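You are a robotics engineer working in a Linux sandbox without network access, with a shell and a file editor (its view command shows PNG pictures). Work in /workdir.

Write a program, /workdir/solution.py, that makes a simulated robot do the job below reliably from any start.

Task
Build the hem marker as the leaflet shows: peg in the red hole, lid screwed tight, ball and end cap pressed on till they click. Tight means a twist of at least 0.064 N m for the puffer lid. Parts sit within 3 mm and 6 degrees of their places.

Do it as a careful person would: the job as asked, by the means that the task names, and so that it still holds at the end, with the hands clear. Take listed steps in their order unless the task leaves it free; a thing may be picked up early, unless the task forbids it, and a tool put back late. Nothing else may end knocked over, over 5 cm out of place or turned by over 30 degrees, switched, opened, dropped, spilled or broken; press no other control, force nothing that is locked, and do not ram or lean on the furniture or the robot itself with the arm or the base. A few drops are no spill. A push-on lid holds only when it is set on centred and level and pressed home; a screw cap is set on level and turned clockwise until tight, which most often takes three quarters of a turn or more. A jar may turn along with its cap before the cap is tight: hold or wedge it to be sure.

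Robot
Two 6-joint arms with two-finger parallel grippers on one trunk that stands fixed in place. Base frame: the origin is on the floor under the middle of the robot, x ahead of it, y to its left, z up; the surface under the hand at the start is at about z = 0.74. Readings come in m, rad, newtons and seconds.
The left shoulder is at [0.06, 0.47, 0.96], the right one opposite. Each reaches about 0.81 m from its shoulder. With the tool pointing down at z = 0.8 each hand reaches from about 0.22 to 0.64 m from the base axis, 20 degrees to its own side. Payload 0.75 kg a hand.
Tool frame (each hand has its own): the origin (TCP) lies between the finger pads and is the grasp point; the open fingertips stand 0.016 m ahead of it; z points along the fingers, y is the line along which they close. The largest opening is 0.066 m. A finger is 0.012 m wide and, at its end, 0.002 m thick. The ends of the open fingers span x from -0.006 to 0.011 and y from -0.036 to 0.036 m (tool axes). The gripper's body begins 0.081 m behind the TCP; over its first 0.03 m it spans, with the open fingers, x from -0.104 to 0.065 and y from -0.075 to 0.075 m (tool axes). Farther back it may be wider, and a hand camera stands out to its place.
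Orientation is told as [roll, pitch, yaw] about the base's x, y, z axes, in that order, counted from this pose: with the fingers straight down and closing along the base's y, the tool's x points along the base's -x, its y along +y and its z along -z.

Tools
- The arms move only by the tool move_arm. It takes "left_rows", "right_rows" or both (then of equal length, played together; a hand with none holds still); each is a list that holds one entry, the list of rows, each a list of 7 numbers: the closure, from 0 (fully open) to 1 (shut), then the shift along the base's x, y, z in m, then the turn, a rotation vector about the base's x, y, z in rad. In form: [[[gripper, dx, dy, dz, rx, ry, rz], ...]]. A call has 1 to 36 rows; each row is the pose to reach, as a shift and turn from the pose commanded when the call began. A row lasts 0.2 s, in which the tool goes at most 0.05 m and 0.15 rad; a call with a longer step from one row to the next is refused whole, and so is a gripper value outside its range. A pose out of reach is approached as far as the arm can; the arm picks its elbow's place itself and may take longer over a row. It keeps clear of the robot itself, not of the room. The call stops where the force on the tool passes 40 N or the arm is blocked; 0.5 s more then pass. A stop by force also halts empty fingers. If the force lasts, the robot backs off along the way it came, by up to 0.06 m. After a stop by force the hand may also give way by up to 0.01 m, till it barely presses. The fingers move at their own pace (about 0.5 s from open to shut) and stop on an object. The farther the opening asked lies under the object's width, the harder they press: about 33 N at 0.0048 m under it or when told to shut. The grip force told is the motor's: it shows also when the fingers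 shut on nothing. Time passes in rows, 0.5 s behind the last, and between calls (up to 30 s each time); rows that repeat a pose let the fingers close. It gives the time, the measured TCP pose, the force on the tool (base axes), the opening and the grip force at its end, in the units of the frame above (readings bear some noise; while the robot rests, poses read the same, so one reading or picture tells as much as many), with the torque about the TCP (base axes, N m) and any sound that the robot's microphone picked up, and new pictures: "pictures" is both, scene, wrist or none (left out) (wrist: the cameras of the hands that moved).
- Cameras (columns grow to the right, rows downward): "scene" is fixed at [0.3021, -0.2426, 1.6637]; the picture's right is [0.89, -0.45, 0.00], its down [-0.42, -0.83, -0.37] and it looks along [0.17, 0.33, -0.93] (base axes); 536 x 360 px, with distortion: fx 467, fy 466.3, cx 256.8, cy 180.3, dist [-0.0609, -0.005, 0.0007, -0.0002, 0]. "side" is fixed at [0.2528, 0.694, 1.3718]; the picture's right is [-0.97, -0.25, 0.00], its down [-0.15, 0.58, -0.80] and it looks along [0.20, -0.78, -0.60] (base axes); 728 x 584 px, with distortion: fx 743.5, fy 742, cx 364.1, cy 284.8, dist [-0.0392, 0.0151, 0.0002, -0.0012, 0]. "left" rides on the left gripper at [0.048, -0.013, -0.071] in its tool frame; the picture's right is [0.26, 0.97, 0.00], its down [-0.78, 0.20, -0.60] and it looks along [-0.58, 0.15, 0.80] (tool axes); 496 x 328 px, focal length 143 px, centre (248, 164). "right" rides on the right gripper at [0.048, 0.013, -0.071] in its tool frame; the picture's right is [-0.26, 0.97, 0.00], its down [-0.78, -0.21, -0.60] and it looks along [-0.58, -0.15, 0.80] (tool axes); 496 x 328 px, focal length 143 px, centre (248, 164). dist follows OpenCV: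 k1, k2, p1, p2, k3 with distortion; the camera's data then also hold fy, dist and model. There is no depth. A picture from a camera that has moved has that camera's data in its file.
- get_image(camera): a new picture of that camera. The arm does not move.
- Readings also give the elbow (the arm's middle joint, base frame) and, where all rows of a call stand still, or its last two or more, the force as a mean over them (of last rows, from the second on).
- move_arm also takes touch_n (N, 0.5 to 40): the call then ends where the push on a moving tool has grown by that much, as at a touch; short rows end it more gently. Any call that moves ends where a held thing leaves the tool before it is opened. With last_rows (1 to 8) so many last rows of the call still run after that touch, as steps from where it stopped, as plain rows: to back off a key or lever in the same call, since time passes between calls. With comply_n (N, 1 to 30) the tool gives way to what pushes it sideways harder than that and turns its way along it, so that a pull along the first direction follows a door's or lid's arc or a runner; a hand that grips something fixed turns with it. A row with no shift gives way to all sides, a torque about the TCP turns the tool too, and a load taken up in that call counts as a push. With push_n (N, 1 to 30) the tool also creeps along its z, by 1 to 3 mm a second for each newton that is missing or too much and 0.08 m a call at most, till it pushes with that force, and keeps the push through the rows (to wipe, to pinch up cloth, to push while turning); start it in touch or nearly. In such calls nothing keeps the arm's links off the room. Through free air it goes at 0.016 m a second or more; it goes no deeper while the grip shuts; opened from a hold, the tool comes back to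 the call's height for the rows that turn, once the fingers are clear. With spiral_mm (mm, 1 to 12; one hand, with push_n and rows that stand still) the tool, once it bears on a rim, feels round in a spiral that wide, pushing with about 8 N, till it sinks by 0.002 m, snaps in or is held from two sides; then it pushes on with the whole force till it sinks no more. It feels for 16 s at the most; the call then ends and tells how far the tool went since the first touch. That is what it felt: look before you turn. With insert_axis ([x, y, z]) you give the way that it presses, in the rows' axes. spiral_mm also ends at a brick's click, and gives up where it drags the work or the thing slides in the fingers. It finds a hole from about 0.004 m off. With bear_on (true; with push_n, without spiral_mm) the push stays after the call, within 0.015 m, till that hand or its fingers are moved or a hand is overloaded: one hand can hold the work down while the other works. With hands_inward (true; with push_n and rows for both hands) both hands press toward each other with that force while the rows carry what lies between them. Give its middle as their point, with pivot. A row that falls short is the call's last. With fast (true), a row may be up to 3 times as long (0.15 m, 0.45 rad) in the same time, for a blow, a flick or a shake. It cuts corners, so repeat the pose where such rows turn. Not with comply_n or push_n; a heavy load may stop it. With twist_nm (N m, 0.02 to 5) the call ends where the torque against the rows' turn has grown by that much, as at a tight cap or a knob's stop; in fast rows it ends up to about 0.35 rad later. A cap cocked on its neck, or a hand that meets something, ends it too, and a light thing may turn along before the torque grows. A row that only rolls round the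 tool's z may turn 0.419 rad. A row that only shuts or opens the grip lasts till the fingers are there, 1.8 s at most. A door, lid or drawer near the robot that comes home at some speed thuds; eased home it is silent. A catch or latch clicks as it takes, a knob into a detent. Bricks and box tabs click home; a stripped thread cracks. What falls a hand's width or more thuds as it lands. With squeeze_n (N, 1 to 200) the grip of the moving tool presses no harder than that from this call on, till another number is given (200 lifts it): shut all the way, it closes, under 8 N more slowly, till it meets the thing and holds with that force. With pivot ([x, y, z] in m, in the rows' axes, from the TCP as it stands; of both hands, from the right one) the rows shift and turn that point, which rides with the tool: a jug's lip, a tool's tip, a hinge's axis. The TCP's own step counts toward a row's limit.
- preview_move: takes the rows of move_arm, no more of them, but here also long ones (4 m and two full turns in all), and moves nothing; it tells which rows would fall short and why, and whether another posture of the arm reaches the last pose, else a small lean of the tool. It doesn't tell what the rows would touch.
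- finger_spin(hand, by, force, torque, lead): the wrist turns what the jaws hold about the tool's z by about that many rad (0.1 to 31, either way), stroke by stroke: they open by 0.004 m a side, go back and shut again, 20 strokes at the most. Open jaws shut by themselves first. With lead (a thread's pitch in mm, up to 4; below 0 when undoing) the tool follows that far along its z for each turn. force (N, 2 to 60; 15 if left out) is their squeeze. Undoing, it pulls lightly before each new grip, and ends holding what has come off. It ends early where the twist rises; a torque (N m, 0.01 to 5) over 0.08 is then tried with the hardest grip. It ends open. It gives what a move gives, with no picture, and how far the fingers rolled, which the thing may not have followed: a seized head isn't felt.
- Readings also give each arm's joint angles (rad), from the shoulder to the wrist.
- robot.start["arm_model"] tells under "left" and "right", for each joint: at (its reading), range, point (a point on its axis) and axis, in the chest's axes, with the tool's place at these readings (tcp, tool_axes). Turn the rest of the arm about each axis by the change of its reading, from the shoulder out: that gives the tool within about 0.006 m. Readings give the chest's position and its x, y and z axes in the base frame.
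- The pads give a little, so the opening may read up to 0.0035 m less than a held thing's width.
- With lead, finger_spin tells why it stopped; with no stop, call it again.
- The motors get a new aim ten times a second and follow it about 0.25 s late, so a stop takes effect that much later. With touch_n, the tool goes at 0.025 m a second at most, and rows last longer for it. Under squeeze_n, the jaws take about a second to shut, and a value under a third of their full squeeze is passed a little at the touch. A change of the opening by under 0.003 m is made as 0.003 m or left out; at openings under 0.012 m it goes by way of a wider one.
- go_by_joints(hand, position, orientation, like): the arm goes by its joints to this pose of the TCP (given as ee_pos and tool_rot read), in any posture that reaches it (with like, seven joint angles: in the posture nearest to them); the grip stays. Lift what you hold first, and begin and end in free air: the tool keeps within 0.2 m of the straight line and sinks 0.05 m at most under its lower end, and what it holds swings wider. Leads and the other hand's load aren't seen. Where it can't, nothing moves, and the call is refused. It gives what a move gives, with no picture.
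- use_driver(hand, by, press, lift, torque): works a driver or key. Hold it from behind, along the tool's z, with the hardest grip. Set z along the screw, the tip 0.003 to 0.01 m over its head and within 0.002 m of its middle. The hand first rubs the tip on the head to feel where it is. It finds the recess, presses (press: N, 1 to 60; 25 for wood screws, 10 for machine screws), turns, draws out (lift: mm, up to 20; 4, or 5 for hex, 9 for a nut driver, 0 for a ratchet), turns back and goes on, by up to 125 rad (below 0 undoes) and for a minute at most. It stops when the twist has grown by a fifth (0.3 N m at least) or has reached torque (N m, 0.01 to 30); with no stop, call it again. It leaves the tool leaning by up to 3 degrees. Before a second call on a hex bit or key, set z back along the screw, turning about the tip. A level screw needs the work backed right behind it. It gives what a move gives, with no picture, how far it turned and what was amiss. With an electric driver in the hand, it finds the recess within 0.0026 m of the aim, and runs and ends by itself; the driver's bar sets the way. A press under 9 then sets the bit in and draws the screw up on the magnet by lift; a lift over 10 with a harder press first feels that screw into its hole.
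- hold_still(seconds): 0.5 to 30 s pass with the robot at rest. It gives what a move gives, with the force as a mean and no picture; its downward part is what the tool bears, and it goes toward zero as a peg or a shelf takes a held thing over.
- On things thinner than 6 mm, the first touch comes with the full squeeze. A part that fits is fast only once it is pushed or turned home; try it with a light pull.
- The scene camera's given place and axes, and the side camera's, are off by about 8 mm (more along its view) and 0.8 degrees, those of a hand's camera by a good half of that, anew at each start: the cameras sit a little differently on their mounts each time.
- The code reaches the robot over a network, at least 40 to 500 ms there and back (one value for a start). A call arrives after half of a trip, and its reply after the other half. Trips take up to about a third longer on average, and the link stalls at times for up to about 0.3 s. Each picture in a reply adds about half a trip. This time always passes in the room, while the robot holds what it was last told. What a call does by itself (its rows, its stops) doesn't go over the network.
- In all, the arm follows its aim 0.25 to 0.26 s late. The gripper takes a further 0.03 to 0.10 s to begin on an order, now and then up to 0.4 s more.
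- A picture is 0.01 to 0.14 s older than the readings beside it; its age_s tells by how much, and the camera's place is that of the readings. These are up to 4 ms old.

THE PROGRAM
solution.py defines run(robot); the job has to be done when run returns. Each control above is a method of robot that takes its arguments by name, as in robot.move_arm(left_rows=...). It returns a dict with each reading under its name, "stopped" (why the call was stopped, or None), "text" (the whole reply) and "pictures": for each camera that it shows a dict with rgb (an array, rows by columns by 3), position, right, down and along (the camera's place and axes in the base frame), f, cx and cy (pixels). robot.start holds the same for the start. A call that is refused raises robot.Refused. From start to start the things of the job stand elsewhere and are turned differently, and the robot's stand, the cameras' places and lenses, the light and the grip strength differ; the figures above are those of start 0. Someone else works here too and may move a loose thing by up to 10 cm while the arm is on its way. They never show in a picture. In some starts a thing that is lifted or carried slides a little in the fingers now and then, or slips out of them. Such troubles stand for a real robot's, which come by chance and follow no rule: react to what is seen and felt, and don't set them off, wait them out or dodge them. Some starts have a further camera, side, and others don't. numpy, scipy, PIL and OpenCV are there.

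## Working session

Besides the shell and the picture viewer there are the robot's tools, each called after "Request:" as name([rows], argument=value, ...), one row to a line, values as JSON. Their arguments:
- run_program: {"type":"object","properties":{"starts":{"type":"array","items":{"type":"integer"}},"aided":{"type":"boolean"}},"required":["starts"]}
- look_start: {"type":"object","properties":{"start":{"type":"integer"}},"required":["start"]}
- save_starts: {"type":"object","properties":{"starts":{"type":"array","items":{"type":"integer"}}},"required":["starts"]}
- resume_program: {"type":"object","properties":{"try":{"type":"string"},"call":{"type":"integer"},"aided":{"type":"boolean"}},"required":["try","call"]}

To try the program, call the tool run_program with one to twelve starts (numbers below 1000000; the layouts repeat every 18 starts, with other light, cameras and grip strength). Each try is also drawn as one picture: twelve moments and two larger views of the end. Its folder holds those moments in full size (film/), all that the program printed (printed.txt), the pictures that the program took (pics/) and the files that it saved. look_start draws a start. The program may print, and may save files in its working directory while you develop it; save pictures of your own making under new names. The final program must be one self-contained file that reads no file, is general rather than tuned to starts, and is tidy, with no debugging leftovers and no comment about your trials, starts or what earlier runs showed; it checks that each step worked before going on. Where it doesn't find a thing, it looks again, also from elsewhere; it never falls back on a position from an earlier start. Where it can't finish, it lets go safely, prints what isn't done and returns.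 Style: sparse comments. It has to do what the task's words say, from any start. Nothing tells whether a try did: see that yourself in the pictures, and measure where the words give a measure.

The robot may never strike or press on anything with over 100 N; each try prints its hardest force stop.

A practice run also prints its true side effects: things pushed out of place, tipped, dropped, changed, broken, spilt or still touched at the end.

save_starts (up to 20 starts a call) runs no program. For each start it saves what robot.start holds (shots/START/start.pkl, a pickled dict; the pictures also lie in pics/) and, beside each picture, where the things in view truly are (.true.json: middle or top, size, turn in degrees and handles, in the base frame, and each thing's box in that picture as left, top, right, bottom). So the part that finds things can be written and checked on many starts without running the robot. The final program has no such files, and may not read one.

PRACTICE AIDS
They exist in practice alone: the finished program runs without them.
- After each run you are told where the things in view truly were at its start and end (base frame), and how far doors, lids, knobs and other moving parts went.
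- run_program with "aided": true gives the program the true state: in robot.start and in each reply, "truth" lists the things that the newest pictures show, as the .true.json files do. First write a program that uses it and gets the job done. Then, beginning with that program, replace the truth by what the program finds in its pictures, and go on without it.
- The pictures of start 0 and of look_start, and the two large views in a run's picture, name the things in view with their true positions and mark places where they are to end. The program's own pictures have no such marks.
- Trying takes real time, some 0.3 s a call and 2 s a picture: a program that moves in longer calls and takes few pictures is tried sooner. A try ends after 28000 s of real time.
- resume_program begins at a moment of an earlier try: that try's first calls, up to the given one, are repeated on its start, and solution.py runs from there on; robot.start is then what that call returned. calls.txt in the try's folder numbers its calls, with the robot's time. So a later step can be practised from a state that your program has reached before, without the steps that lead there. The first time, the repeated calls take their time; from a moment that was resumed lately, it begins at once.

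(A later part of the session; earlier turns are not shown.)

```bash
cd /workdir; cat src/j_skills.py src/k_fitting.py
```

```text
# ---------------------------------------------------------------- handling

class Fitter(Planner):
    site = None

    def holder(self, part):
        return next((arm for arm in self.arms if arm.held is part), None)

    def take(self, arm, part, T, grasp):
        part.put(T)
        self.park(self.other(arm))
        self.travel(arm, T @ grasp.T @ at(0, 0, -45), min(grasp.width + 26 * MM, FULL_WIDTH))
        for back in (45, 18):
            if back < 45:
                self.glide(arm, part.world() @ grasp.T @ at(0, 0, -back), pace=0.3)
            self.look(arm.side)
            change = gap(T, part.world())
            if not part.known or norm(change[:3]) > 0.02 or norm(change[3:]) > 0.3:
                raise Trouble(f'the {part.name} is not where it was')
        arm.closure = 1 - opening(grasp.width) / FULL_WIDTH
        self.glide(arm, part.world() @ grasp.T, rest=2, free=False)
        self.grip(arm, 0, squeeze_n=200)
        if abs(arm.width + 1.5 * MM - grasp.width) > 4 * MM:
            self.withdraw(arm, opening(max(grasp.width, arm.width)))
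            part.loosen(part.sliding(8, 15))
            grasp.cost += 0.4
            raise Trouble(f'the grip on the {part.name} missed')
        arm.held, arm.grasp, arm.source, part.seat = part, grasp, part.world(), None
        part.attach(arm.hand)
        self.centre(arm)
        part.loosen(part.play((1.2, 0.4, 1.2), (1, 3, 1), arm.hand.T[:3, :3], apply(part.world(), grasp.point)), afresh=True)

    def pick(self, arm, part, T, grasp):
        self.take(arm, part, T, grasp)
        self.glide(arm, shifted(arm.hand.T, EZ * 0.03), pace=0.25)
        self.check_hold(arm)

    @staticmethod
    def centre(arm):
        """Moves the held part as the closing fingers do."""
        part, grasp = arm.held, arm.grasp
        point = apply(part.T, grasp.point)
        if not part.kind.round:
            part.T = turned(part.T, rotvec(swing(part.T[:3, :3] @ grasp.T[:3, 1], EY)), point)
        part.T = shifted(part.T, -EY * point[1])

    def check_hold(self, arm, *cameras):
        """Finds anew how the part sits in the fingers."""
        part, axes = arm.held, arm.hand.T[:3, :3]
        part.loosen(part.play((0.8, 0.15, 0.8), (0.3, 2, 0.3), axes, apply(part.world(), arm.grasp.point)))
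        before = self.belief.memory()
        self.look(arm.side, *cameras)
        quality, after = self.seen(part)[0], self.belief.memory()
        if quality < 0.7:
            self.belief.recall(before)
            slide = part.play((10, 0.5, 10), (2, 35, 2), axes, arm.hand.T[:3, 3])
            hunt(self.views, part, slide)
            part.loosen(slide / 5)
            self.refit()
            if self.seen(part)[0] < quality + 0.1:
                self.belief.recall(after)

    def withdraw(self, arm, width):
        self.grip(arm, width)
        self.glide(arm, arm.hand.T @ at(0, 0, -42), pace=0.25)

    def put(self, arm, T):
        part = arm.held
        self.park(self.other(arm))
        self.travel(arm, shifted(T, EZ * 0.03) @ inv(part.T))
        self.check_hold(arm)
        self.glide(arm, shifted(T, -EZ * MM) @ inv(part.T), rest=2, free=False)
        self.leave(arm)

    def drag(self, arm, grasp, T):
        foot = self.parts['foot']
        self.take(arm, foot, foot.world(), grasp)
        goal = T @ inv(foot.T)
        self.glide(arm, goal, pace=0.3, free=False)
        miss = offset(arm.hand.T, goal)
        if norm(miss[:2]) > 4 * MM or abs(miss[5]) > 3 * DEG:
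            self.glide(arm, shifted(turned(goal, EZ * miss[5], goal[:3, 3]), miss[:3] * (1, 1, 0)), free=False)
        self.glide(arm, arm.hand.T, free=False)
        self.leave(arm)

    def site_foot(self, mates):
        """Drags the foot to where the remaining steps can be reached."""
        foot, site = self.parts['foot'], None
        for _ in range(7):
            site, drag = self.choose_drag(mates, site)
            if drag:
                self.drag(*drag)
            miss = gap(site, foot.world())
            if norm(miss[:3]) < 0.012 and norm(miss[3:]) < 8 * DEG:
                break
        self.site = foot.world()

    def leave(self, arm):
        """Lets go of a part that touches the table."""
        part = arm.held
        self.let_go(arm)
        T = part.world()
        rest = part.kind.rest(T[2, :3] if not part.kind.round else (-np.hypot(*T[2, :2]), 0, T[2, 2]))
        up = rest[2, :3] if not part.kind.round or abs(rest[2, 2]) > 0.99 else np.r_[unit(T[2, :2]) * -rest[2, 0], rest[2, 2]]
        part.put(part.kind.laid(turned(T, rotvec(swing(T[:3, :3] @ up, EZ)), part.centre())))
        part.loosen(part.sliding(3, 5), afresh=True)
        if part.kind.round and abs(rest[2, 2]) < 0.9:
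            part.loosen(part.play(0, 4, pivot=apply(part.world(), part.kind.weight_centre)))
        part.lying = part.kind.rests[:1 if part.name == 'foot' else None]
        self.withdraw(arm, opening(arm.grasp.width))
        self.look(arm.side)

    def set_down(self, arm, mate):
        part = arm.held
        if apply(part.world(), part.kind.bulk.corners)[:, 2].min() < TABLE + 4 * MM:
            return self.leave(arm)
        T = self.choose_place(arm, mate)[1]
        self.put(arm, arm.source if T is None else T)

    def bring(self, mate):
        """Takes a part to its place, or lays it down where it can be taken better."""
        part, foot = self.parts[mate.name], self.parts['foot']
        arm = self.holder(part)
        if not (arm and foot.known and foot.sure):
            self.overview()
            self.locate(foot)
        if not arm:
            if self.site is None or norm(gap(self.site, foot.world())[:3]) > 0.015:
                self.site_foot(MATES[MATES.index(mate):])
            self.locate(part)
            cost, arm, T, grasp = self.choose_pick(mate)
            if np.isinf(cost):
                self.site = None
                raise Trouble(f'no way to take the {part.name}')
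            self.pick(arm, part, T, grasp)
        costs, spins = self.fit_costs(arm, mate, [arm.hold()])
        cost, T = self.choose_place(arm, mate) if costs.min() > REGRASP + 0.5 else (np.inf, None)
        if cost < costs.min():
            return self.put(arm, T)
        if np.isinf(costs.min()):
            raise Trouble(f'no way on with the {part.name}')
        Fitting(self, arm, mate, spins[costs.argmin()]).carry_out()

    def press_on(self, mate):
        """Takes hold again of a part that stopped short of its place."""
        part = self.parts[mate.name]
        options = [(arm, *self.fit_costs(arm, mate, part.kind.grasps)) for arm in self.arms]
        arm, costs, spins = min(options, key=lambda option: option[1].min())
        if np.isinf(costs.min()):
            raise Trouble(f'no way to take hold of the {part.name} again')
        k, g = np.unravel_index(costs.argmin(), costs.shape)
        fitting = Fitting(self, arm, mate, spins[k])
        self.take(arm, part, fitting.host.world() @ mate.pose(fitting.out()) @ spins[k], part.kind.grasps[g])
        fitting.carry_out()

    def advance(self, mate):
        part = self.parts[mate.name]
        if part.parent is not self.parts[mate.host]:
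            self.bring(mate)
        elif part.seat and part.name == 'lid':
            Screwing(self, mate).carry_out()
        else:
            self.press_on(mate)

    def build(self):
        self.survey()
        for mate in MATES:
            part, troubles = self.parts[mate.name], 0
            for _ in range(12):
                if part.done:
                    break
                try:
                    if troubles > 1 and self.holder(part):
                        self.set_down(self.holder(part), mate)
                        troubles = 0
                    self.advance(mate)
                except Trouble as trouble:
                    print(trouble)
                    troubles += 1
            if not part.done:
                return

    def finish(self):
        undone = [mate for mate in MATES if not self.parts[mate.name].done]
        for arm in self.arms:
            with suppress(Trouble, self.robot.Refused):
                if arm.held:
                    self.set_down(arm, undone[0])
                self.park(arm)
        print('not done: ' + ', '.join(mate.name for mate in undone) if undone else 'the hem marker is built')


# ---------------------------------------------------------------- fitting

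class Fitting:
    """Puts a held part into its place while the other hand watches."""

    def __init__(self, shop, arm, mate, spin):
        self.shop, self.arm, self.mate, self.spin = shop, arm, mate, spin
        self.part, self.host, self.eyes = shop.parts[mate.name], shop.parts[mate.host], []

    def way(self):
        return (self.host.world() @ self.mate.home)[:3, :3] @ self.mate.way

    def tip(self):
        return apply(self.part.world(), self.mate.tip)

    def out(self):
        return (apply(self.host.world() @ self.mate.home, self.mate.tip) - self.tip()) @ self.way()

    def tool(self, out):
        return self.host.world() @ self.mate.pose(out) @ self.spin @ inv(self.part.T)

    def watch(self):
        foot = self.shop.parts['foot']
        foot.loosen(foot.sliding(0.3, 0.2))
        self.shop.check_hold(self.arm, *self.eyes)
        if not (self.host.placed() and foot.sure):
            raise Trouble(f'the {self.host.name} is not where it was')

    def feed(self, out, radius=0.0, force=0.0, rows=32, twist=0.0, **options):
        """Brings the part to a depth on its line, its tip circling and pushing as told."""
        arm, hand, now, k = self.arm, self.arm.hand, self.out(), np.arange(1, rows + 1)
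        poses = [shifted(turned(blend(hand.T, self.tool(now), onto), self.way() * twist * along, self.tip()), self.way() * (now - out) * along)
                 for onto, along in zip(ramp(k, 0, 4), ease(rows))]
        phase = 0.8 * k + self.shop.rng.uniform(0, 2 * np.pi)
        circle = np.c_[np.cos(phase), np.sin(phase)] @ self.part.world()[:3, :2].T * radius * np.sin(np.pi * k / rows)[:, None]
        aims = arm.aims_along(hand.follow(poses) + circle @ arm.sway(self.tip()).T)
        lead = np.outer(ramp(np.r_[0, k], 2, 6), arm.lead(force * self.way(), self.tip()))
        self.spin = self.spin @ about(2, -twist)
        return self.shop.play(arm, aims + lead, free=False, **options)

    def approach(self):
        shop, arm, depth, eye = self.shop, self.arm, self.mate.depth, self.shop.other(self.arm)
        shop.park(eye)
        shop.travel(arm, self.tool(depth + 0.02))
        self.watch()
        lookout = shop.choose_lookout(arm, self.mate, self.spin)
        if lookout is not None:
            shop.travel(eye, lookout, FULL_WIDTH)
            self.eyes = [eye.side]
            self.watch()

    def enter(self):
        depth = self.mate.depth
        for _ in range(4):
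            self.shop.glide(self.arm, self.tool(depth + 5 * MM))
            self.watch()
            for radius, force in ((1.6, 1.0), (2.6, 1.5), (3.6, 2.0)):
                self.feed(min(depth - 0.5 * MM, self.out()), radius * MM, force)
                if self.entered():
                    break
            self.watch()
            if self.entered():
                return
        self.shop.glide(self.arm, self.tool(depth + 0.02), free=False)
        raise Trouble(f'the {self.part.name} does not go in')

    def sink(self):
        goal, stalls = self.mate.drop, 0
        while self.out() > goal + 1.5 * MM and stalls < 3:
            before = self.out()
            self.feed(max(goal, before - 0.025), (0.6 + 0.5 * stalls) * MM, 1.0 + stalls, 20)
            self.watch()
            stalls += self.out() > before - 1.5 * MM

    def press(self):
        shop, arm = self.shop, self.arm
        shop.relax(arm)
        rest = arm.aim
        for force in range(6, 28, 3):
            if self.push(rest + arm.lead(force * self.way(), self.tip()))['stopped'] or self.part.clicked:
                break
        self.push(rest + arm.lead(3 * self.way(), self.tip()))
        shop.relax(arm)
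        self.watch()

    def push(self, aim):
        return self.shop.play(self.arm, self.arm.eased([self.arm.aim, aim], 0.2), 3, False)

    def release(self):
        """Lets go, and sees whether the part has stayed and is home."""
        shop, arm, part, mate, left = self.shop, self.arm, self.part, self.mate, max(self.out(), 0)
        rest = mate.drop * (part.name == 'lid')
        if arm.held:
            shop.relax(arm)
            shop.let_go(arm)
        shop.withdraw(arm, arm.grasp.width + 9 * MM)
        part.attach(self.host)
        part.known, part.T = True, mate.pose((left + rest) / 2) @ self.spin
        part.loosen(part.play(0.4, 1), afresh=True)
        part.loosen(part.play((0, 0, 1.5 + abs(left - rest) / 2 / MM), 0, part.world()[:3, :3]))
        shop.look(arm.side, *self.eyes)
        if shop.seen(part)[0] < 0.4:
            part.attach(None)
            part.known, part.lying = False, part.kind.rests
            raise Trouble(f'the {part.name} did not stay in its place')
        if self.out() > rest + 2.5 * MM or mate.clicks and not part.clicked:
            raise Trouble(f'the {part.name} is not home')
        part.seat, part.done = (mate.pose(rest) @ self.spin, *mate.play), part.name != 'lid'
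        part.rattle(0.3)

    def entered(self):
        return self.out() < self.mate.depth - 2.5 * MM and norm(gap(self.tool(self.out()) @ self.part.T, self.part.world())[:3]) < 8 * MM

    def carry_out(self):
        try:
            if not self.entered():
                self.approach()
                self.enter()
            self.sink()
            if self.mate.clicks and not self.part.clicked:
                self.press()
        except Trouble:
            if not self.entered():
                raise
        self.release()


class Screwing:
    """Turns the lid on its thread, stroke by stroke, with a grip that slips once the lid is tight."""
    PITCH, SQUEEZE, TWIST = 2.25 * MM, 13, 0.07

    def __init__(self, shop, mate):
        self.shop, self.mate, self.lid = shop, mate, shop.parts[mate.name]
        cost, self.arm, self.grasp, self.start, self.span = shop.choose_stroke(self.lid.kind.grasps)
        self.wide = self.grasp.width + 10 * MM
        if np.isinf(cost):
            raise Trouble('no way to turn the lid')

    def tool(self, angle):
        return self.lid.world() @ about(2, self.start - angle) @ self.grasp.T

    def angle(self):
        return self.span / 2 - gap(self.tool(self.span / 2) @ inv(self.grasp.T), self.arm.hand.T @ inv(self.grasp.T))[5]

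    def out(self):
        return (self.lid.T - self.mate.home)[2, 3]

    def sweep(self, end, force=0.0, **options):
        if self.arm.adrift:
            self.shop.relax(self.arm)
        arm, begin = self.arm, self.angle()
        rows, astray = int(abs(end - begin) / 0.09) + 3, gap(self.tool(begin), arm.hand.T)
        poses = [nudge(self.tool(begin + (end - begin) * along), astray * (1 - along)) for along in ease(rows)]
        lead = np.outer(ramp(np.arange(rows + 1), 0, 3), arm.lead(-force * EZ, self.lid.centre()))
        return self.shop.play(arm, arm.aims_along(arm.hand.follow(poses)) + lead, free=False, **options)

    def stroke(self):
        """Grips, turns and lets go; tells whether the twist stopped it."""
        shop, arm, lid = self.shop, self.arm, self.lid
        shop.glide(arm, self.tool(0), free=False)
        shop.grip(arm, 0, squeeze_n=self.SQUEEZE)
        held = abs(arm.width + MM - self.grasp.width) < 3 * MM
        stopped = held and self.sweep(self.span, 1.0, twist_nm=self.TWIST)['stopped']
        down = frame(-EZ * np.clip(self.PITCH * self.angle() / (2 * np.pi), 0, max(lid.seat[0][2, 3] - self.mate.home[2, 3], 0)))
        lid.T, lid.seat = down @ lid.T, (down @ lid.seat[0], *lid.seat[1:])
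        shop.grip(arm, self.wide, squeeze_n=200)
        if not held:
            shop.withdraw(arm, self.wide)
            raise Trouble('the grip on the lid missed')
        return bool(stopped)

    def carry_out(self):
        shop, arm, firm = self.shop, self.arm, 0
        shop.park(shop.other(arm))
        shop.travel(arm, self.tool(0) @ at(0, 0, -40), self.wide)
        shop.look(arm.side)
        shop.glide(arm, self.tool(0), free=False)
        for _ in range(int(6 * np.pi / self.span)):
            shop.look(arm.side)
            firm = firm + 1 if self.stroke() and self.out() < 1.2 * MM else 0
            if firm == 2:
                break
            self.sweep(0)
        shop.withdraw(arm, self.wide)
        if firm < 2:
            raise Trouble('the lid does not get tight')
        self.lid.done = True


def run(robot):
    shop = Fitter(robot)
    try:
        shop.build()
    except (Trouble, robot.Refused) as trouble:
        print(trouble)
    shop.finish()
```

```bash
cd /workdir; cat dev/x_rec.py dev/x_dev.py dev/x_try.py dev/build.py dev/lib.py dev/lg.sh dev/calls.py dev/show.py dev/ed.py dev/fake.py dev/jumps.py
```

```text
import pickle, time
class Recorder:
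    def __init__(s,robot):
        s.robot,s.Refused,s.start,s.n=robot,robot.Refused,robot.start,0; s.file=open('log.pkl','wb'); s.truth={}; s.keep('start',{},robot.start)
    def keep(s,name,kw,o):
        for t in o.get('truth') or []: s.truth[t['name']]=t
        pickle.dump((s.n,name,kw,{**o,'pictures':{c:{k:v for k,v in p.items() if k!='rgb'} for c,p in o.get('pictures',{}).items()}}),s.file); s.file.flush(); s.last=o; s.clock=o.get('clock',s.__dict__.get('clock'))
    def __getattr__(s,name):
        def call(**kw):
            s.n+=1; o=getattr(s.robot,name)(**kw); s.keep(name,kw,o); return o
        return call
import os, sys, types, io, traceback
if __name__ not in sys.modules or sys.modules[__name__].__dict__ is not globals():
    _m=types.ModuleType(__name__); _m.__dict__.update(globals()); sys.modules[__name__]=_m
NM={'foot':'marker foot','rule':'marker rule','peg':'height peg','slider':'marker slider','puffer':'chalk puffer','cartridge':'chalk cartridge','lid':'puffer lid','ball':'puffer ball','cap':'end cap','leaflet':'hem marker leaflet','rest':'rule rest'}
np.set_printoptions(suppress=True, precision=1, linewidth=200)
_LOG=[None]
def log(*a):
    if _LOG[0] is None: _LOG[0]=open('dev.txt','w')
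    print(*a,file=_LOG[0],flush=True)
def save_state(w,tag):
    class P(pickle.Pickler):
        def persistent_id(s,o):
            if isinstance(o,Kind): return ('kind',next(n for n,p in w.parts.items() if p.kind is o))
            if isinstance(o,type) and o.__module__==__name__: return ('cls',o.__name__)
    state={k:v for k,v in vars(w).items() if k not in('robot','views','outlines','survey')}
    with open(f'state_{w.robot.n}.pkl','wb') as f: P(f).dump(state)
    log('STATE',w.robot.n,tag)
def load_state(path,cls,robot):
    kinds=make_kinds()
    class U(pickle.Unpickler):
        def persistent_load(s,k): return kinds[k[1]] if k[0]=='kind' else globals()[k[1]]
    w=cls.__new__(cls); w.rng=np.random.default_rng(0); vars(w).update(U(open(path,'rb')).load()); w.robot=robot; w.views=[]; w.outlines=[]
    return w
def overlay(view,outlines,s=2,g=0.7):
    im=cv2.resize(view.rgb.clip(0,255),None,fx=s,fy=s,interpolation=cv2.INTER_CUBIC).clip(0,255); im=(255*(im/255.)**g).astype(np.uint8)
    for o in outlines:
        if o.view is view:
            o.place(o.body.world()); uv=np.round(o.uv*s+(s-1)/2).astype(int); hit=(np.abs(o.misses()[0])<0.9)&(o.trust>0.25*o.weight)
            im[uv[:,1].clip(0,len(im)-1),uv[:,0].clip(0,im.shape[1]-1)]=np.where(hit[:,None],(0,255,255),(255,0,255))
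    return im[...,::-1]
def dev(base):
  class Dev(base):
    def look(s,*names):
        super().look(*names)
        for n,v in zip(names,s.views): cv2.imwrite(f'look_{s.robot.n:03d}_{n}.png',overlay(v,s.outlines))
        log(s.robot.n,'look',*[n[0] for n in names],' '.join('%s %.2f/%d'%(n[:3],*s.seen(p)) for n,p in s.parts.items() if s.seen(p)[1]>15),*['MISSING '+p.name for p in s.loose() if not p.known])
    def note(s,reply,*a,**k):
        t=reply['text']
        if reply['stopped'] or any(x in t for x in('click','thud','crack','sound','hear')): log(s.robot.n,'REPLY',(reply['stopped'] or '').split(';')[0].split('): ')[-1][:45],[l for l in t.split('\n') if any(x in l for x in('click','thud','crack','sound','hear'))])
        return super().note(reply,*a,**k)
    def pick(s,arm,part,T,g):
        log(s.robot.n,'PICK',part.name,arm.side,'z',(T@g.T)[:3,2].round(1),'at',T[:3,3]*1e3,'t %.0f cpu %.0f'%(s.robot.clock,time.process_time())); super().pick(arm,part,T,g)
        log(s.robot.n,'held',gap(g.T,inv(part.T))*np.r_[[1e3]*3,[1/DEG]*3],'width %.1f'%(arm.width*1e3))
    def put(s,arm,T):
        log(s.robot.n,'PUT',arm.held.name,T[:3,3]*1e3,'up',T[2,:3]); super().put(arm,T)
    def drag(s,arm,g,T):
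        f=lambda T:'%d,%d,%d'%(T[0,3]*1e3,T[1,3]*1e3,heading(T[:,0])/DEG)
        log(s.robot.n,'DRAG',arm.side,f(s.parts['foot'].world()),'->',f(T)); super().drag(arm,g,T); log('   got',f(s.parts['foot'].world()))
    def advance(s,mate):
        save_state(s,mate.name)
        try: return super().advance(mate)
        except Trouble as t:
            log(s.robot.n,'TROUBLE',t,tr(s,mate.name)); s.__dict__.setdefault('bad',[]).append(mate.name)
            if s.bad.count(mate.name)>=MOST: raise RuntimeError('too many troubles: '+str(t))
            raise
    def anchor(s,arm,aim):
        q=arm.hand.T; super().anchor(arm,aim); log(s.robot.n,'anchor',offset(q,arm.hand.T)[:3]*1e3,s.robot.last['stopped'])
  return Dev

class Fitting(Fitting):
    def tell(s,what):
        T,home=s.part.world(),s.host.world()@s.mate.home; miss=s.tip()-apply(home,s.mate.tip); side=home[:3,:3].T@(miss+s.way()*s.out())
        slant=rotvec(swing(home[:3,2],T[:3,2])) if s.part.kind.round else offset(home,T)[3:]
        log(s.shop.robot.n,'  ',s.mate.name,what,'side',side[:2]*1e3,'past %.1f'%((s.mate.depth-s.out())*1e3),'out %.1f'%(s.out()*1e3),'slant',slant/DEG)
    def watch(s): super().watch(); s.tell('seen')
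    def feed(s,out,radius=0.0,force=0.0,*a,**k):
        r=super().feed(out,radius,force,*a,**k); s.tell('feed(%.1f r%.1f f%.1f) F%s'%(out*1e3,radius*1e3,force,s.arm.force.round())); return r
    def release(s):
        try: super().release()
        finally: s.tell('FREE q%.2f %s'%(s.shop.seen(s.part)[0],tr(s.shop,s.mate.name,s.mate.host)))
    def carry_out(s):
        log(s.shop.robot.n,'FIT',s.mate.name,s.arm.side,'tool z',s.tool(0)[:3,2]); super().carry_out()
    def push(s,aim):
        r=super().push(aim); s.tell('push F%s w%.1f %s'%(s.arm.force.round(),s.arm.width*1e3,tr(s.shop,s.mate.name,'foot'))); return r
def tr(w,*names):
    T=w.robot.truth; return ' | '.join('%s %s y%d t%s'%(n[:3],(np.array(T[NM[n]]['centre'])*1e3).astype(int),T[NM[n]]['yaw'],T[NM[n]].get('tilt')) for n in names if NM[n] in T)
class Screwing(Screwing):
    def sweep(s,end,force=0.0,**k):
        r=super().sweep(end,force,**k)
        if force: log(s.shop.robot.n,'   stroke %d/%d'%(s.angle()/DEG,s.span/DEG),'out %.1f'%(s.out()*1e3),'tq %d'%(r[s.arm.side+'_wrist_torque'][2]*1e3),'w%.1f'%(s.arm.width*1e3),tr(s.shop,'lid','foot'))
        return r
    def carry_out(s):
        log('SCREW',s.arm.side,s.tool(0)[:3,2]); return super().carry_out()
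MOST=4; RESUME=None
def run(robot):
    r=Recorder(robot); t0=time.time()
    if RESUME: w=load_state(RESUME,dev(Fitter),r); r.n=int(RESUME.split('_')[-1][:-4]); w.survey=lambda:None; w.bad=[]
    else: w=dev(Fitter)(r)
    try: w.build(); w.finish()
    except Exception:
        log(traceback.format_exc()); print(traceback.format_exc().splitlines()[-1])
    log('END calls',r.n,'cpu %.0f'%time.process_time(),[m.name for m in MATES if not w.parts[m.name].done])
import glob,sys,os
mods=sys.argv[1] if len(sys.argv)>1 else None
src=''.join(open(f).read() for f in sorted(glob.glob('/workdir/src/*.py')) if not mods or mods=='all' or os.path.basename(f)[0] in mods)
for extra in sys.argv[2:]: src+='\n\n'+open(extra).read()
open('/workdir/solution.py','w').write(src); print(src.count('\n'),'lines')
import sys,glob,pickle,json,os
sys.path.insert(0,'/workdir/dev')
from sheet import *
def load(*mods):
    G={}
    for f in sorted(glob.glob('/workdir/src/*.py')):
        if not mods or os.path.basename(f)[0] in mods: exec(compile(open(f).read(),f,'exec'),G)
    return G
np.set_printoptions(suppress=True, precision=2, linewidth=180)
def draw(G,view,box=None,s=3,g=0.6,targets=False,bodies=None):
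    x0,y0,x1,y1=box or (0,0,*view.size)
    M=np.array([[s,0,-s*x0+(s-1)/2],[0,s,-s*y0+(s-1)/2]],float)
    im=gam(np.clip(cv2.warpAffine(view.rgb,M,(int((x1-x0)*s),int((y1-y0)*s)),flags=cv2.INTER_CUBIC),0,255),g).copy()
    for b in bodies or view.bodies:
        o=G['Outline'](view,b,spacing=2.0)
        for uv,r in zip(o.uv,o.rim):
            u,v=np.round(M@np.r_[uv,1]).astype(int)
            cv2.rectangle(im,(u,v),(u+(s>2),v+(s>2)),((255,0,255) if r else (255,255,0)) if b.fitted else (0,255,255),-1)
    return im
def ba(G,views,free,P,names,make,radius,sig=2.0,P0=None,noise=0.6):
    """make(P)->dict of shapes; body.name keys into it. one linearisation."""
    S=make(P)
    for v in views:
        for b in v.bodies: b.shape=S[b.name]
    outs=[G['Outline'](v,b) for v in views for b in v.bodies if b.fitted]
    for o in outs: o.snap(radius)
    D=[]
    for n in names:
        S2=make({**P,n:P[n]+0.01}); D.append({k:[(p2.points-p1.points)/0.01 for p1,p2 in zip(S[k],S2[k])] for k in S})
    act={k:[j for j,d in enumerate(D) if any(np.abs(x).max()>0 for x in d[k])] for k in S}
    slot={p:6*k for k,p in enumerate(free)}; n0=6*len(free); N=n0+len(names)
    H=np.zeros((N,N)); b=np.zeros(N); tot=[]
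    for p,k in slot.items():
        H[k:k+6,k:k+6]+=p.info; b[k:k+6]-=p.info@G['gap'](p.mean,p.T)
    for j,n in enumerate(names):
        s=sig[n] if isinstance(sig,dict) else sig
        H[n0+j,n0+j]+=1/s**2; b[n0+j]-=(P[n]-(P0 or P)[n])/s**2
    for o in outs:
        if not o.trust.any(): continue
        last=G['Pose'](np.eye(4),1,1); ch=o.body.chain; o.body.chain=ch+[last]
        miss,sl=o.equations(); o.body.chain=ch
        w=o.trust/(1+(miss/(0.6*radius))**2)**2/noise**2/(1+o.trust.sum()/200)
        tot.append(np.abs(miss[o.trust>0.3]))
        cols=[];J=[]
        for p,s in sl.items():
            if p in slot: cols+=range(slot[p],slot[p]+6); J.append(s)
        g=sl[last][:,:3]; e=o.rows[:,12:14].astype(int); t=o.rows[:,14:15]
        for j in act[o.body.name]:
            dX=np.zeros((len(g),3))
            for k,d in enumerate(D[j][o.body.name]):
                i=o.piece==k; dX[i]=d[e[i,0]]*(1-t[i])+d[e[i,1]]*t[i]
            cols.append(n0+j); J.append((g*dX).sum(1)[:,None])
        J=np.hstack(J); H[np.ix_(cols,cols)]+=J.T@(J*w[:,None]); b[cols]-=J.T@(w*miss)
    Hi=np.linalg.inv(H); x=Hi@b
    for p,k in slot.items(): p.T=G['nudge'](p.T,x[k:k+6])
    for j,n in enumerate(names): P[n]+=x[n0+j]
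    tot=np.concatenate(tot)
    return np.median(tot),dict(zip(names,np.sqrt(np.diag(Hi)[n0:])))
def read_log(run):
    d=glob.glob(f'/workdir/runs/{run}')[0]; out=[]
    with open(d+'/log.pkl','rb') as f:
        while True:
            try: out.append(pickle.load(f))
            except EOFError: break
    return d,out
def chain(*runs):
    out=[]
    for r in runs:
        L=read_log(r)[1]
        if out: out=[x for x in out if x[0]<L[1][0]]+L[1:]
        else: out=L
    return out
class Replay:
    class Refused(Exception): pass
    def __init__(s,run):
        s.dir,s.log=read_log(run); s.k=0; s.truth={}; s.files={}
        todo={c:sorted(glob.glob(f'{s.dir}/pics/*_{c}.png'),key=lambda f:int(os.path.basename(f).split('_')[0])) for c in('scene','side','left','right')}
        for n,m,kw,o in s.log:
            for c in o['pictures']: s.files[n,c]=todo[c].pop(0) if todo[c] else None
        s.start=s.next()
    def next(s,name=None):
        n,m,kw,o=s.log[s.k]; s.k+=1; s.n=n; s.kw=kw; s.name=m
        assert name in(None,m),(n,name,m)
        for t in o.get('truth') or []: s.truth[t['name']]=t
        return {**o,'pictures':{c:{**p,'rgb':cv2.imread(s.files[n,c])[...,::-1]} for c,p in o['pictures'].items()}}
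    def __getattr__(s,name): return lambda **kw:s.next(name)
#!/bin/bash
# lg.sh RUN [grep -v pattern]
cat /workdir/runs/$1/dev.txt | sed -E 's/([0-9])\.( |\])/\1\2/g; s/  +/ /g; s/\[ /[/g; s/ \]/]/g; s/-0([] ])/0\1/g' | grep -v -E "${2:-^STATE}" | cut -c1-${3:-200}
import sys; sys.path.insert(0,'/workdir/dev')
from lib import *
d,L=read_log(sys.argv[1]); a,b=int(sys.argv[2]),int(sys.argv[3]); np.set_printoptions(precision=1); names=sys.argv[4:]; last={}
for n,m,kw,o in L:
    tr=''
    for t in o.get('truth') or []:
        if any(x in t['name'].split()[-1] for x in names) and t!=last.get(t['name']): tr+=' | %s %s %d %s'%(t['name'].split()[-1],(np.array(t['centre'])*1e3).astype(int),t['yaw'],t.get('tilt')); last[t['name']]=t
    if a<=n<=b and (m!='get_image' or tr):
        s=next((k[:-5] for k in kw if k.endswith('_rows') and k!='last_rows'),kw.get('hand'))
        if s: r=np.array(kw[s+'_rows'][0]) if m=='move_arm' else np.zeros((1,7)); print(n,s[0],len(r),'g%.2f'%r[-1,0],r[-1,1:4]*1e3,'->',np.array(o[s+'_ee_pos'])*1e3,'w%.1f'%(o[s+'_width']*1e3),'F',np.array(o.get(s+'_mean force',o[s+'_wrist_force'])).round(),o['stopped'] or '',tr)
        else: print(n,m,tr)
import sys,glob,cv2,numpy as np
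run=glob.glob('/workdir/runs/'+sys.argv[1])[0]; z=float(sys.argv[2]); ims=[]
for a in sys.argv[3:]:
    a=a.split('@'); box=[int(x) for x in a[1].split(',')] if len(a)>1 else None
    for f in sorted(glob.glob(f'{run}/look_{int(a[0].rstrip("lrs")):03d}_{a[0][-1] if a[0][-1] in "lrs" else ""}*.png')):
        im=cv2.imread(f)
        if box: im=cv2.warpAffine(im,np.array([[1,0,box[2]-2*box[0]],[0,1,box[2]-2*box[1]]],float),(2*box[2],2*box[2]))
        im=cv2.resize(im,None,fx=z,fy=z,interpolation=cv2.INTER_AREA if z<1 else cv2.INTER_NEAREST); cv2.putText(im,f.split('look_')[1][:-4],(3,14),0,0.5,(0,255,255)); ims.append(im)
h,w=max(i.shape[0] for i in ims),max(i.shape[1] for i in ims); c=max(1,min(len(ims),1500//w)); W=np.zeros((-(-len(ims)//c)*h,c*w,3),np.uint8)
for k,im in enumerate(ims): W[k//c*h:k//c*h+im.shape[0],k%c*w:k%c*w+im.shape[1]]=im
cv2.imwrite('/workdir/v/a.png',W)
def sub(p,a,b,n=1):
    p='/workdir/'+p; s=open(p).read(); assert a in s,(p,a); open(p,'w').write(s.replace(a,b) if n==0 else s.replace(a,b,n))
def cut(p,a,b,new):
    p='/workdir/'+p; s=open(p).read(); i=s.index(a); j=s.index(b,i) if b else len(s); open(p,'w').write(s[:i]+new+s[j:])
"""smoke test: python3 dev/fake.py  (runs solution.py's run() against an ideal arm without pictures; resumes need RESUME state)"""
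import sys,os,pickle,types,numpy as np
sys.path.insert(0,'/workdir/dev'); os.makedirs('/tmp/fake',exist_ok=True); os.chdir('/tmp/fake')
M=types.ModuleType('<run_path>'); sys.modules['<run_path>']=M; exec(compile(open('/workdir/solution.py').read(),'solution.py','exec'),M.__dict__); globals().update({k:v for k,v in M.__dict__.items() if not k.startswith('__')})
from scipy.spatial.transform import Rotation
class Fake:
    class Refused(Exception): pass
    def __init__(s,i=13): s.start=pickle.load(open(f'/workdir/shots/{i}/start.pkl','rb')); s.w=None; s.clock=0; s.rng=np.random.default_rng(i); s.width={}; s.calls=0
    def bind(s,w):
        s.w=w; s.q={a.side:a.hand.q.copy() for a in w.arms}; s.cmd={a.side:a.kinematics.tool(a.aim) for a in w.arms}; s.aim={a.side:a.aim for a in w.arms}; s.width={a.side:a.width for a in w.arms}
    def reply(s,text=''):
        o={'clock':s.clock,'stopped':None,'text':text,'pictures':{}}; s.calls+=1
        for a in s.w.arms:
            K,d=a.kinematics,a.side; T=K.tool(s.q[d]); j=np.zeros(7); j[JOINTS]=(s.q[d]-K.zero)*K.sign
            o.update({d+'_ee_pos':T[:3,3],d+'_tool_rot':Rotation.from_matrix(T[:3,:3]@DOWN).as_euler('xyz'),d+'_joint angles':j,d+'_width':s.width[d],d+'_wrist_force':[0,0,0],d+'_wrist_torque':[0,0,0],d+'_grasp_force':0})
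        return o
    def move_arm(s,left_rows=None,right_rows=None,**kw):
        text=''
        for a,rows in zip(s.w.arms,(left_rows,right_rows)):
            if rows:
                d=a.side; T0=last=s.cmd[d]; assert 1<=len(rows[0])<=36
                for r in np.array(rows[0]):
                    T=frame(T0[:3,3]+r[1:4],turn(r[4:])@T0[:3,:3]); o=offset(last,T); assert norm(o[:3])<=0.05 and norm(o[3:])<=0.15,o; last=T
                    s.aim[d]=s.aim[d]+wrap(a.kinematics.solve(T)[0]-s.aim[d]); lo,hi=a.band(s.q[d]); s.q[d]=np.clip(s.q[d],s.aim[d]-hi,s.aim[d]-lo); s.clock+=0.2
                s.cmd[d]=T; s.width[d]=0.066*(1-r[0]) if r[0]<1 else s.expect-0.001
        o=s.reply('click' if s.rng.random()<0.2 else ''); o['stopped']='twist' if kw.get('twist_nm') and s.rng.random()<0.7 else None; return o
    def go_by_joints(s,hand,position,orientation,like):
        a=s.w.arms[hand=='right']; s.cmd[hand]=read_pose({'x_tool_rot':orientation,'x_ee_pos':position},'x'); s.aim[hand]=a.kinematics.zero+a.kinematics.sign*np.array(like)[JOINTS]
        assert norm(gap(s.cmd[hand],a.kinematics.tool(s.aim[hand])))<1e-6; return s.reply()
    def hold_still(s,seconds): return s.reply()
    def get_image(s,camera): return {'pictures':{camera:s.start['pictures'][camera]}}
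def blind(fake):
    def look(s,*names): s.views=[]; s.outlines=[]; s.robot.n+=len(names)
    M.Workshop.look=look; M.Workshop.seen=lambda s,p:(0.9,100); M.hunt=lambda *a,**k:0.5
    grip=M.Workshop.grip
    def g(s,arm,width,*a,**k):
        if width==0: fake.expect=arm.grasp.width
        return grip(s,arm,width,*a,**k)
    M.Workshop.grip=g
    take=M.Fitter.take
    def t(s,arm,part,T,grasp): arm.grasp=grasp; return take(s,arm,part,T,grasp)
    M.Fitter.take=t
if __name__=='__main__':
    f=Fake(); blind(f); ls=M.load_state
    def load(path,cls,r):
        w=ls(path,cls,r); f.bind(w); f.expect=next((a.width+0.001 for a in w.arms if a.held),0)
        r.truth={v:{'centre':[0,0,0],'yaw':0} for v in M.NM.values()}; return w
    M.load_state=load; M.run(f); print(open('dev.txt').read()[-int(sys.argv[1] if len(sys.argv)>1 else 1500):])
import sys; sys.path.insert(0,'/workdir/dev'); from lib import *
for run in sorted(glob.glob('/workdir/runs/'+sys.argv[1])):
    d,L=read_log(os.path.basename(run)); last={}; out=[]
    for n,m,kw,o in L:
        tcp=[np.array(o[s+'_ee_pos']) for s in('left','right') if s+'_ee_pos' in o] or tcp
        for t in o.get('truth') or []:
            c=np.array(t['centre']); near=min(np.linalg.norm(c-p) for p in tcp); k=t['name']
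            if k in last and np.linalg.norm(c-last[k][0])>0.006 and min(near,last[k][2])>0.06 and not(last[k][3]<n-25): out.append('%d %s %s->%s yaw %d->%d d%.0f'%(n,k.split()[-1],(last[k][0]*1e3).astype(int),(c*1e3).astype(int),last[k][1],t.get('yaw',0),near*1e3))
            last[k]=(c,t.get('yaw',0),near,n)
    print(os.path.basename(run),out[:5])
```

```bash
cd /workdir; ls runs/023_start23 | head -40; ls runs/023_start23/pics | head; du -sh runs; df -h . | tail -1; cat dev/t7.py
```

```text
calls.txt
dev.txt
film
film.png
log.pkl
look_011_left.png
look_013_left.png
look_022_right.png
look_024_right.png
look_026_scene.png
look_027_scene.png
look_029_right.png
look_031_right.png
look_040_right.png
look_043_left.png
look_045_left.png
look_049_left.png
look_052_left.png
look_055_left.png
look_055_right.png
look_058_left.png
look_058_right.png
look_061_left.png
look_061_right.png
look_064_left.png
look_064_right.png
look_067_left.png
look_067_right.png
look_070_left.png
look_070_right.png
look_073_left.png
look_073_right.png
look_078_left.png
look_078_right.png
look_082_right.png
look_084_right.png
look_088_right.png
look_090_right.png
look_092_right.png
look_096_right.png
000_left.json
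000_left.png
000_right.json
000_right.png
000_scene.json
000_scene.png
000_side.json
000_side.png
003_scene.json
003_scene.png
2.7G	runs
/dev/vda        252G  4.3G   77G   6% /
from t6 import *
def dry(w,part,mate):
    out=part.name[:4]+':'
    for k in range(5):
        c,arm,T,g=w.choose_pick(mate)
        if not np.isfinite(c): return out+'INF'
        out+='%s%d'%(arm.side[0].upper(),round(np.arccos(-(T@g.T)[2,2])/DEG)); arm.held,arm.grasp=part,g; part.parent=arm.hand; part.T=inv(g.T)
        f=w.fit_costs(arm,mate,[arm.hold()])[0].min() if mate else np.inf
        pc,T=w.choose_place(arm,mate) if f>3 else (np.inf,None)
        arm.held=None
        if f<=pc and np.isfinite(f): return out+'(%.1f)'%c
        if T is None: return out+'STUCK'
        part.parent=None; part.T=T; out+='>'
    return out+'LOOP'
for i in map(int,sys.argv[1:] or range(18)):
    w=layout(i); P=w.parts; t=time.process_time()
    if not P['leaflet'].known: P['leaflet'].known=True; P['leaflet'].T=frame((0.68,0,TABLE))
    f=lambda T:'%d,%d,%d'%(T[0,3]*1e3,T[1,3]*1e3,heading(T[:,0])/DEG); out=[f(P['foot'].world())]; site=None
    for k in range(7):
        site,drag=w.choose_drag(MATES,site)
        if not drag: break
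        P['foot'].put(drag[2]); out.append(drag[0].side[0].upper()+'>'+f(drag[2]))
        if np.allclose(site,drag[2]): break
    out.append('[%.0f %.0fs]'%(w.score,time.process_time()-t))
    for m in MATES:
        part=P[m.name]; out.append(dry(w,part,m)); part.parent=P[m.host]; part.T=m.home
        if m.name=='lid': out.append('turn %.1f'%min(w.stroke_costs(a,part)[1].min() for a in w.arms))
    print(i,' '.join(out),'%.0fs'%(time.process_time()-t),flush=True)
```

```bash
cd /workdir; bash dev/lg.sh 023_start22 '^STATE' 220 | head -70
```

```text
1 anchor [-41.6 340.9 6.1] None
2 anchor [-64.1 -418.8 34.9] None
11 look l foo 0.65/281 rul 0.74/252 peg 0.65/31 sli 0.74/210 bal 0.86/16 cap 0.61/23
13 look l foo 0.58/301 rul 0.48/96 peg 0.87/50 sli 0.84/279 puf 0.70/52 car 0.90/18 lid 0.70/26 bal 0.84/25 cap 0.74/25
22 look r foo 0.72/109 rul 0.96/234 sli 0.96/197 puf 0.93/100 car 1.00/21 lid 0.97/38 cap 1.00/27
24 look r foo 0.71/155 rul 0.98/28 peg 0.79/17 sli 0.96/71 puf 0.98/133 car 0.96/24 lid 0.96/41 bal 0.63/33
26 look s foo 0.76/235 rul 0.98/138 peg 0.85/22 sli 0.94/115 puf 0.90/81 lid 0.99/30 bal 0.97/31
27 look s foo 0.76/235 rul 0.98/132 peg 0.84/22 sli 0.90/115 puf 0.90/81 lid 0.98/30 bal 1.00/31
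27 PICK rule left z [0 -0.1 -1] at [363.1 81.3 759.8] t 60 cpu 15
29 look l foo 0.71/193 rul 0.98/193 puf 0.75/16 bal 0.71/102
31 look l rul 0.99/200 puf 0.94/15 bal 0.76/103 MISSING foot
35 look l rul 0.93/216 bal 0.79/89 MISSING foot
35 held [-0.2 0.1 0.9 -0.1 0 0] width 19.2
35 FIT rule left tool z [0.2 -1 0.1]
38 look l rul 0.69/211 MISSING foot
38 TROUBLE the foot is not where it was rul [500 120 902] y-170 t1
39 look s foo 0.95/224 rul 0.91/66 sli 0.89/111 puf 0.91/81 lid 0.99/31 bal 0.98/31
39 TROUBLE no way on with the rule rul [500 120 902] y-170 t1
39 PUT rule [365 80.7 759.8] up [0 -1 0]
42 look l foo 0.61/94 rul 0.90/207 bal 0.63/126
46 look l foo 0.80/153 rul 0.44/137 bal 0.67/115
48 look s foo 0.95/234 rul 0.75/94 peg 0.84/22 sli 0.94/114 puf 0.91/81 lid 0.99/31 bal 0.96/30
48 TROUBLE no way to take the rule rul [362 -17 760] y180 t90
49 look s foo 0.95/234 rul 0.74/94 peg 0.86/22 sli 0.91/114 puf 0.91/81 lid 0.99/31 bal 0.95/30
49 DRAG left 483,117,10 -> 472,113,-46
51 look l foo 0.82/557 rul 0.45/117 sli 0.76/213
53 look l foo 0.84/601 rul 0.45/92 sli 0.77/239
61 look l foo 0.88/537 peg 0.65/53 sli 0.79/164 cap 0.78/44 MISSING rule
 got 475,115,-45
61 DRAG left 475,115,-45 -> 481,144,-87
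64 look l foo 0.89/458 rul 0.60/103 sli 0.63/282 puf 0.87/25 cap 0.78/17
66 look l foo 0.85/496 rul 0.45/88 sli 0.64/106 puf 0.87/18
74 look l foo 0.87/462 car 1.00/63 lid 0.99/33 bal 0.80/104 cap 0.73/27
 got 475,138,-88
74 DRAG left 475,138,-88 -> 442,123,-148
76 look l foo 0.86/483 peg 0.63/107 puf 0.70/92 car 0.73/33 lid 0.95/42 bal 0.82/50 cap 0.80/53
78 look l foo 0.84/536 peg 0.58/151 puf 0.78/88 car 0.99/37 lid 0.94/39 bal 0.83/39 cap 0.87/72
87 look l foo 0.85/437 rul 0.69/42 sli 0.78/523 bal 0.96/38
 got 448,126,-147
87 TROUBLE no way to take the rule rul [362 -17 760] y180 t90
Traceback (most recent call last):
 File "solution.py", line 2157, in advance
 try: return super().advance(mate)
 ~~~~~~~~~~~~~~~^^^^^^
 File "solution.py", line 1862, in advance
 self.bring(mate)
 ~~~~~~~~~~^^^^^^
 File "solution.py", line 1837, in bring
 raise Trouble(f'no way to take the {part.name}')
<run_path>.Trouble: no way to take the rule

During handling of the above exception, another exception occurred:

Traceback (most recent call last):
 File "solution.py", line 2197, in run
 try: w.build(); w.finish()
 ~~~~~~~^^
 File "solution.py", line 1879, in build
 self.advance(mate)
 ~~~~~~~~~~~~^^^^^^
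 File "solution.py", line 2160, in advance
 if s.bad.count(mate.name)>=MOST: raise RuntimeError('too many troubles: '+str(t))
 ^^^^^^^^^^^^^^^^^^^^^^^^^^^^^^^^^^^^^^^^^^^^^^^^
RuntimeError: too many troubles: no way to take the rule

END calls 87 cpu 37 ['rule', 'peg', 'slider', 'puffer', 'cartridge', 'lid', 'ball', 'cap']
```

```bash
cd /workdir; python3 dev/show.py 023_start22 0.75 11 13 22 24; cat dev/t6.py dev/t_survey.py
```

```text
import pickle
from t_survey import *
class R:
    def __init__(s,i): s.start=pickle.load(open(f'/workdir/shots/{i}/start.pkl','rb')); s.truth=shots_truth(i)
    def get_image(s,camera): return {'pictures':{camera:s.start['pictures'][camera]}}
def layout(i,cls=None):
    w=(cls or Planner)(R(i)); v=w.view('scene'); w.ground=Ground(v)
    for n,p in w.parts.items():
        t=w.robot.truth.get(NM[n])
        if t: p.T=truepose(G,n,t); p.known=True
        else: print('no',n)
    return w
if __name__=='__main__':
  ims=[]
  for i in range(18):
    w=layout(i); im=np.full((450*2,250*2,3),255,np.uint8); s=500
    im[cv2.resize(w.ground.top.T.astype(np.uint8),None,fx=2,fy=2)>0]=(190,220,190)
    for n,p in w.parts.items():
        if p.known:
            for pc in p.kind.shape:
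                if isinstance(pc,Solid):
                    X=apply(p.world(),pc.points); uv=((X[:,:2]-Ground.CORNER)*s).round().astype(np.int32)
                    cv2.fillConvexPoly(im,cv2.convexHull(uv),{'white':(255,255,255),'navy':(40,60,130),'wood':(200,170,90),'brass':(230,200,0),'red':(220,0,0),'steel':(150,150,150),'black':(0,0,0),'sky':(60,140,255),'orange':(255,110,0)}[pc.colour] if n!='leaflet' else (170,170,170))
    for y in (-.47,.47): cv2.circle(im,(30,int((y+.9)*s)),int(.58*s),(255,0,255))
    im=np.ascontiguousarray(im[255:645,120:350][::-1,::-1].transpose(1,0,2)); cv2.putText(im,str(i),(3,14),0,0.5,(0,0,0)); ims.append(im)
  sheet(ims,4,'/workdir/v/a.png')
from lib import *
import time
G=load(); globals().update({k:v for k,v in G.items() if k[0]!='_'})
from truth import *
KINDS=make_kinds(); G['make_kinds']=lambda:KINDS
def step(w):
    r=w.robot
    while r.log[r.k][1]!='get_image': w.note(r.next(),None)
def report(w,tag):
    E={n:err(w.parts[n],w.robot.truth) for n in SEARCH_ORDER}; m=np.median([e[:2] for n,e in E.items() if w.parts[n].known],0)
    print(tag,m.round(),' '.join(f'{n[:3]} '+('-' if not w.parts[n].known else '%.2f'%w.seen(w.parts[n])[0]+('' if norm(E[n][:2]-m)<5 and abs(E[n][-1])<6 else '!!%d/%d'%(norm(E[n][:2]-m),E[n][-1]))) for n in E), 'leaf',(err(w.parts['leaflet'],w.robot.truth)[:2]-m).round())
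if __name__=='__main__':
  ims=[]
  for i in map(int,sys.argv[2:] or range(9)):
    w=Workshop(Replay(f'012_start{i}')); step(w); t=time.process_time()
    w.views=[w.view(n) for n in w.fixed][:int(sys.argv[1])]; w.ground=Ground(w.views[0]); w.find_leaflet(w.views[0]); out=[]
    for n in SEARCH_ORDER:
        ok=w.find(w.parts[n],w.first_rests(n)); out.append(w.score)
    w.refit(); report(w,f'{i} {time.process_time()-t:.1f}s'); print('      ',np.array(out))
    v=w.views[0]; u=v.project(np.array([0.47,0,0.74])); ims.append(overlay(G,v,w.outlines,(u[0]-150,u[1]-100,u[0]+150,u[1]+100),s=2,g=0.8))
  sheet(ims[:12],3,'/workdir/v/a.png')
```

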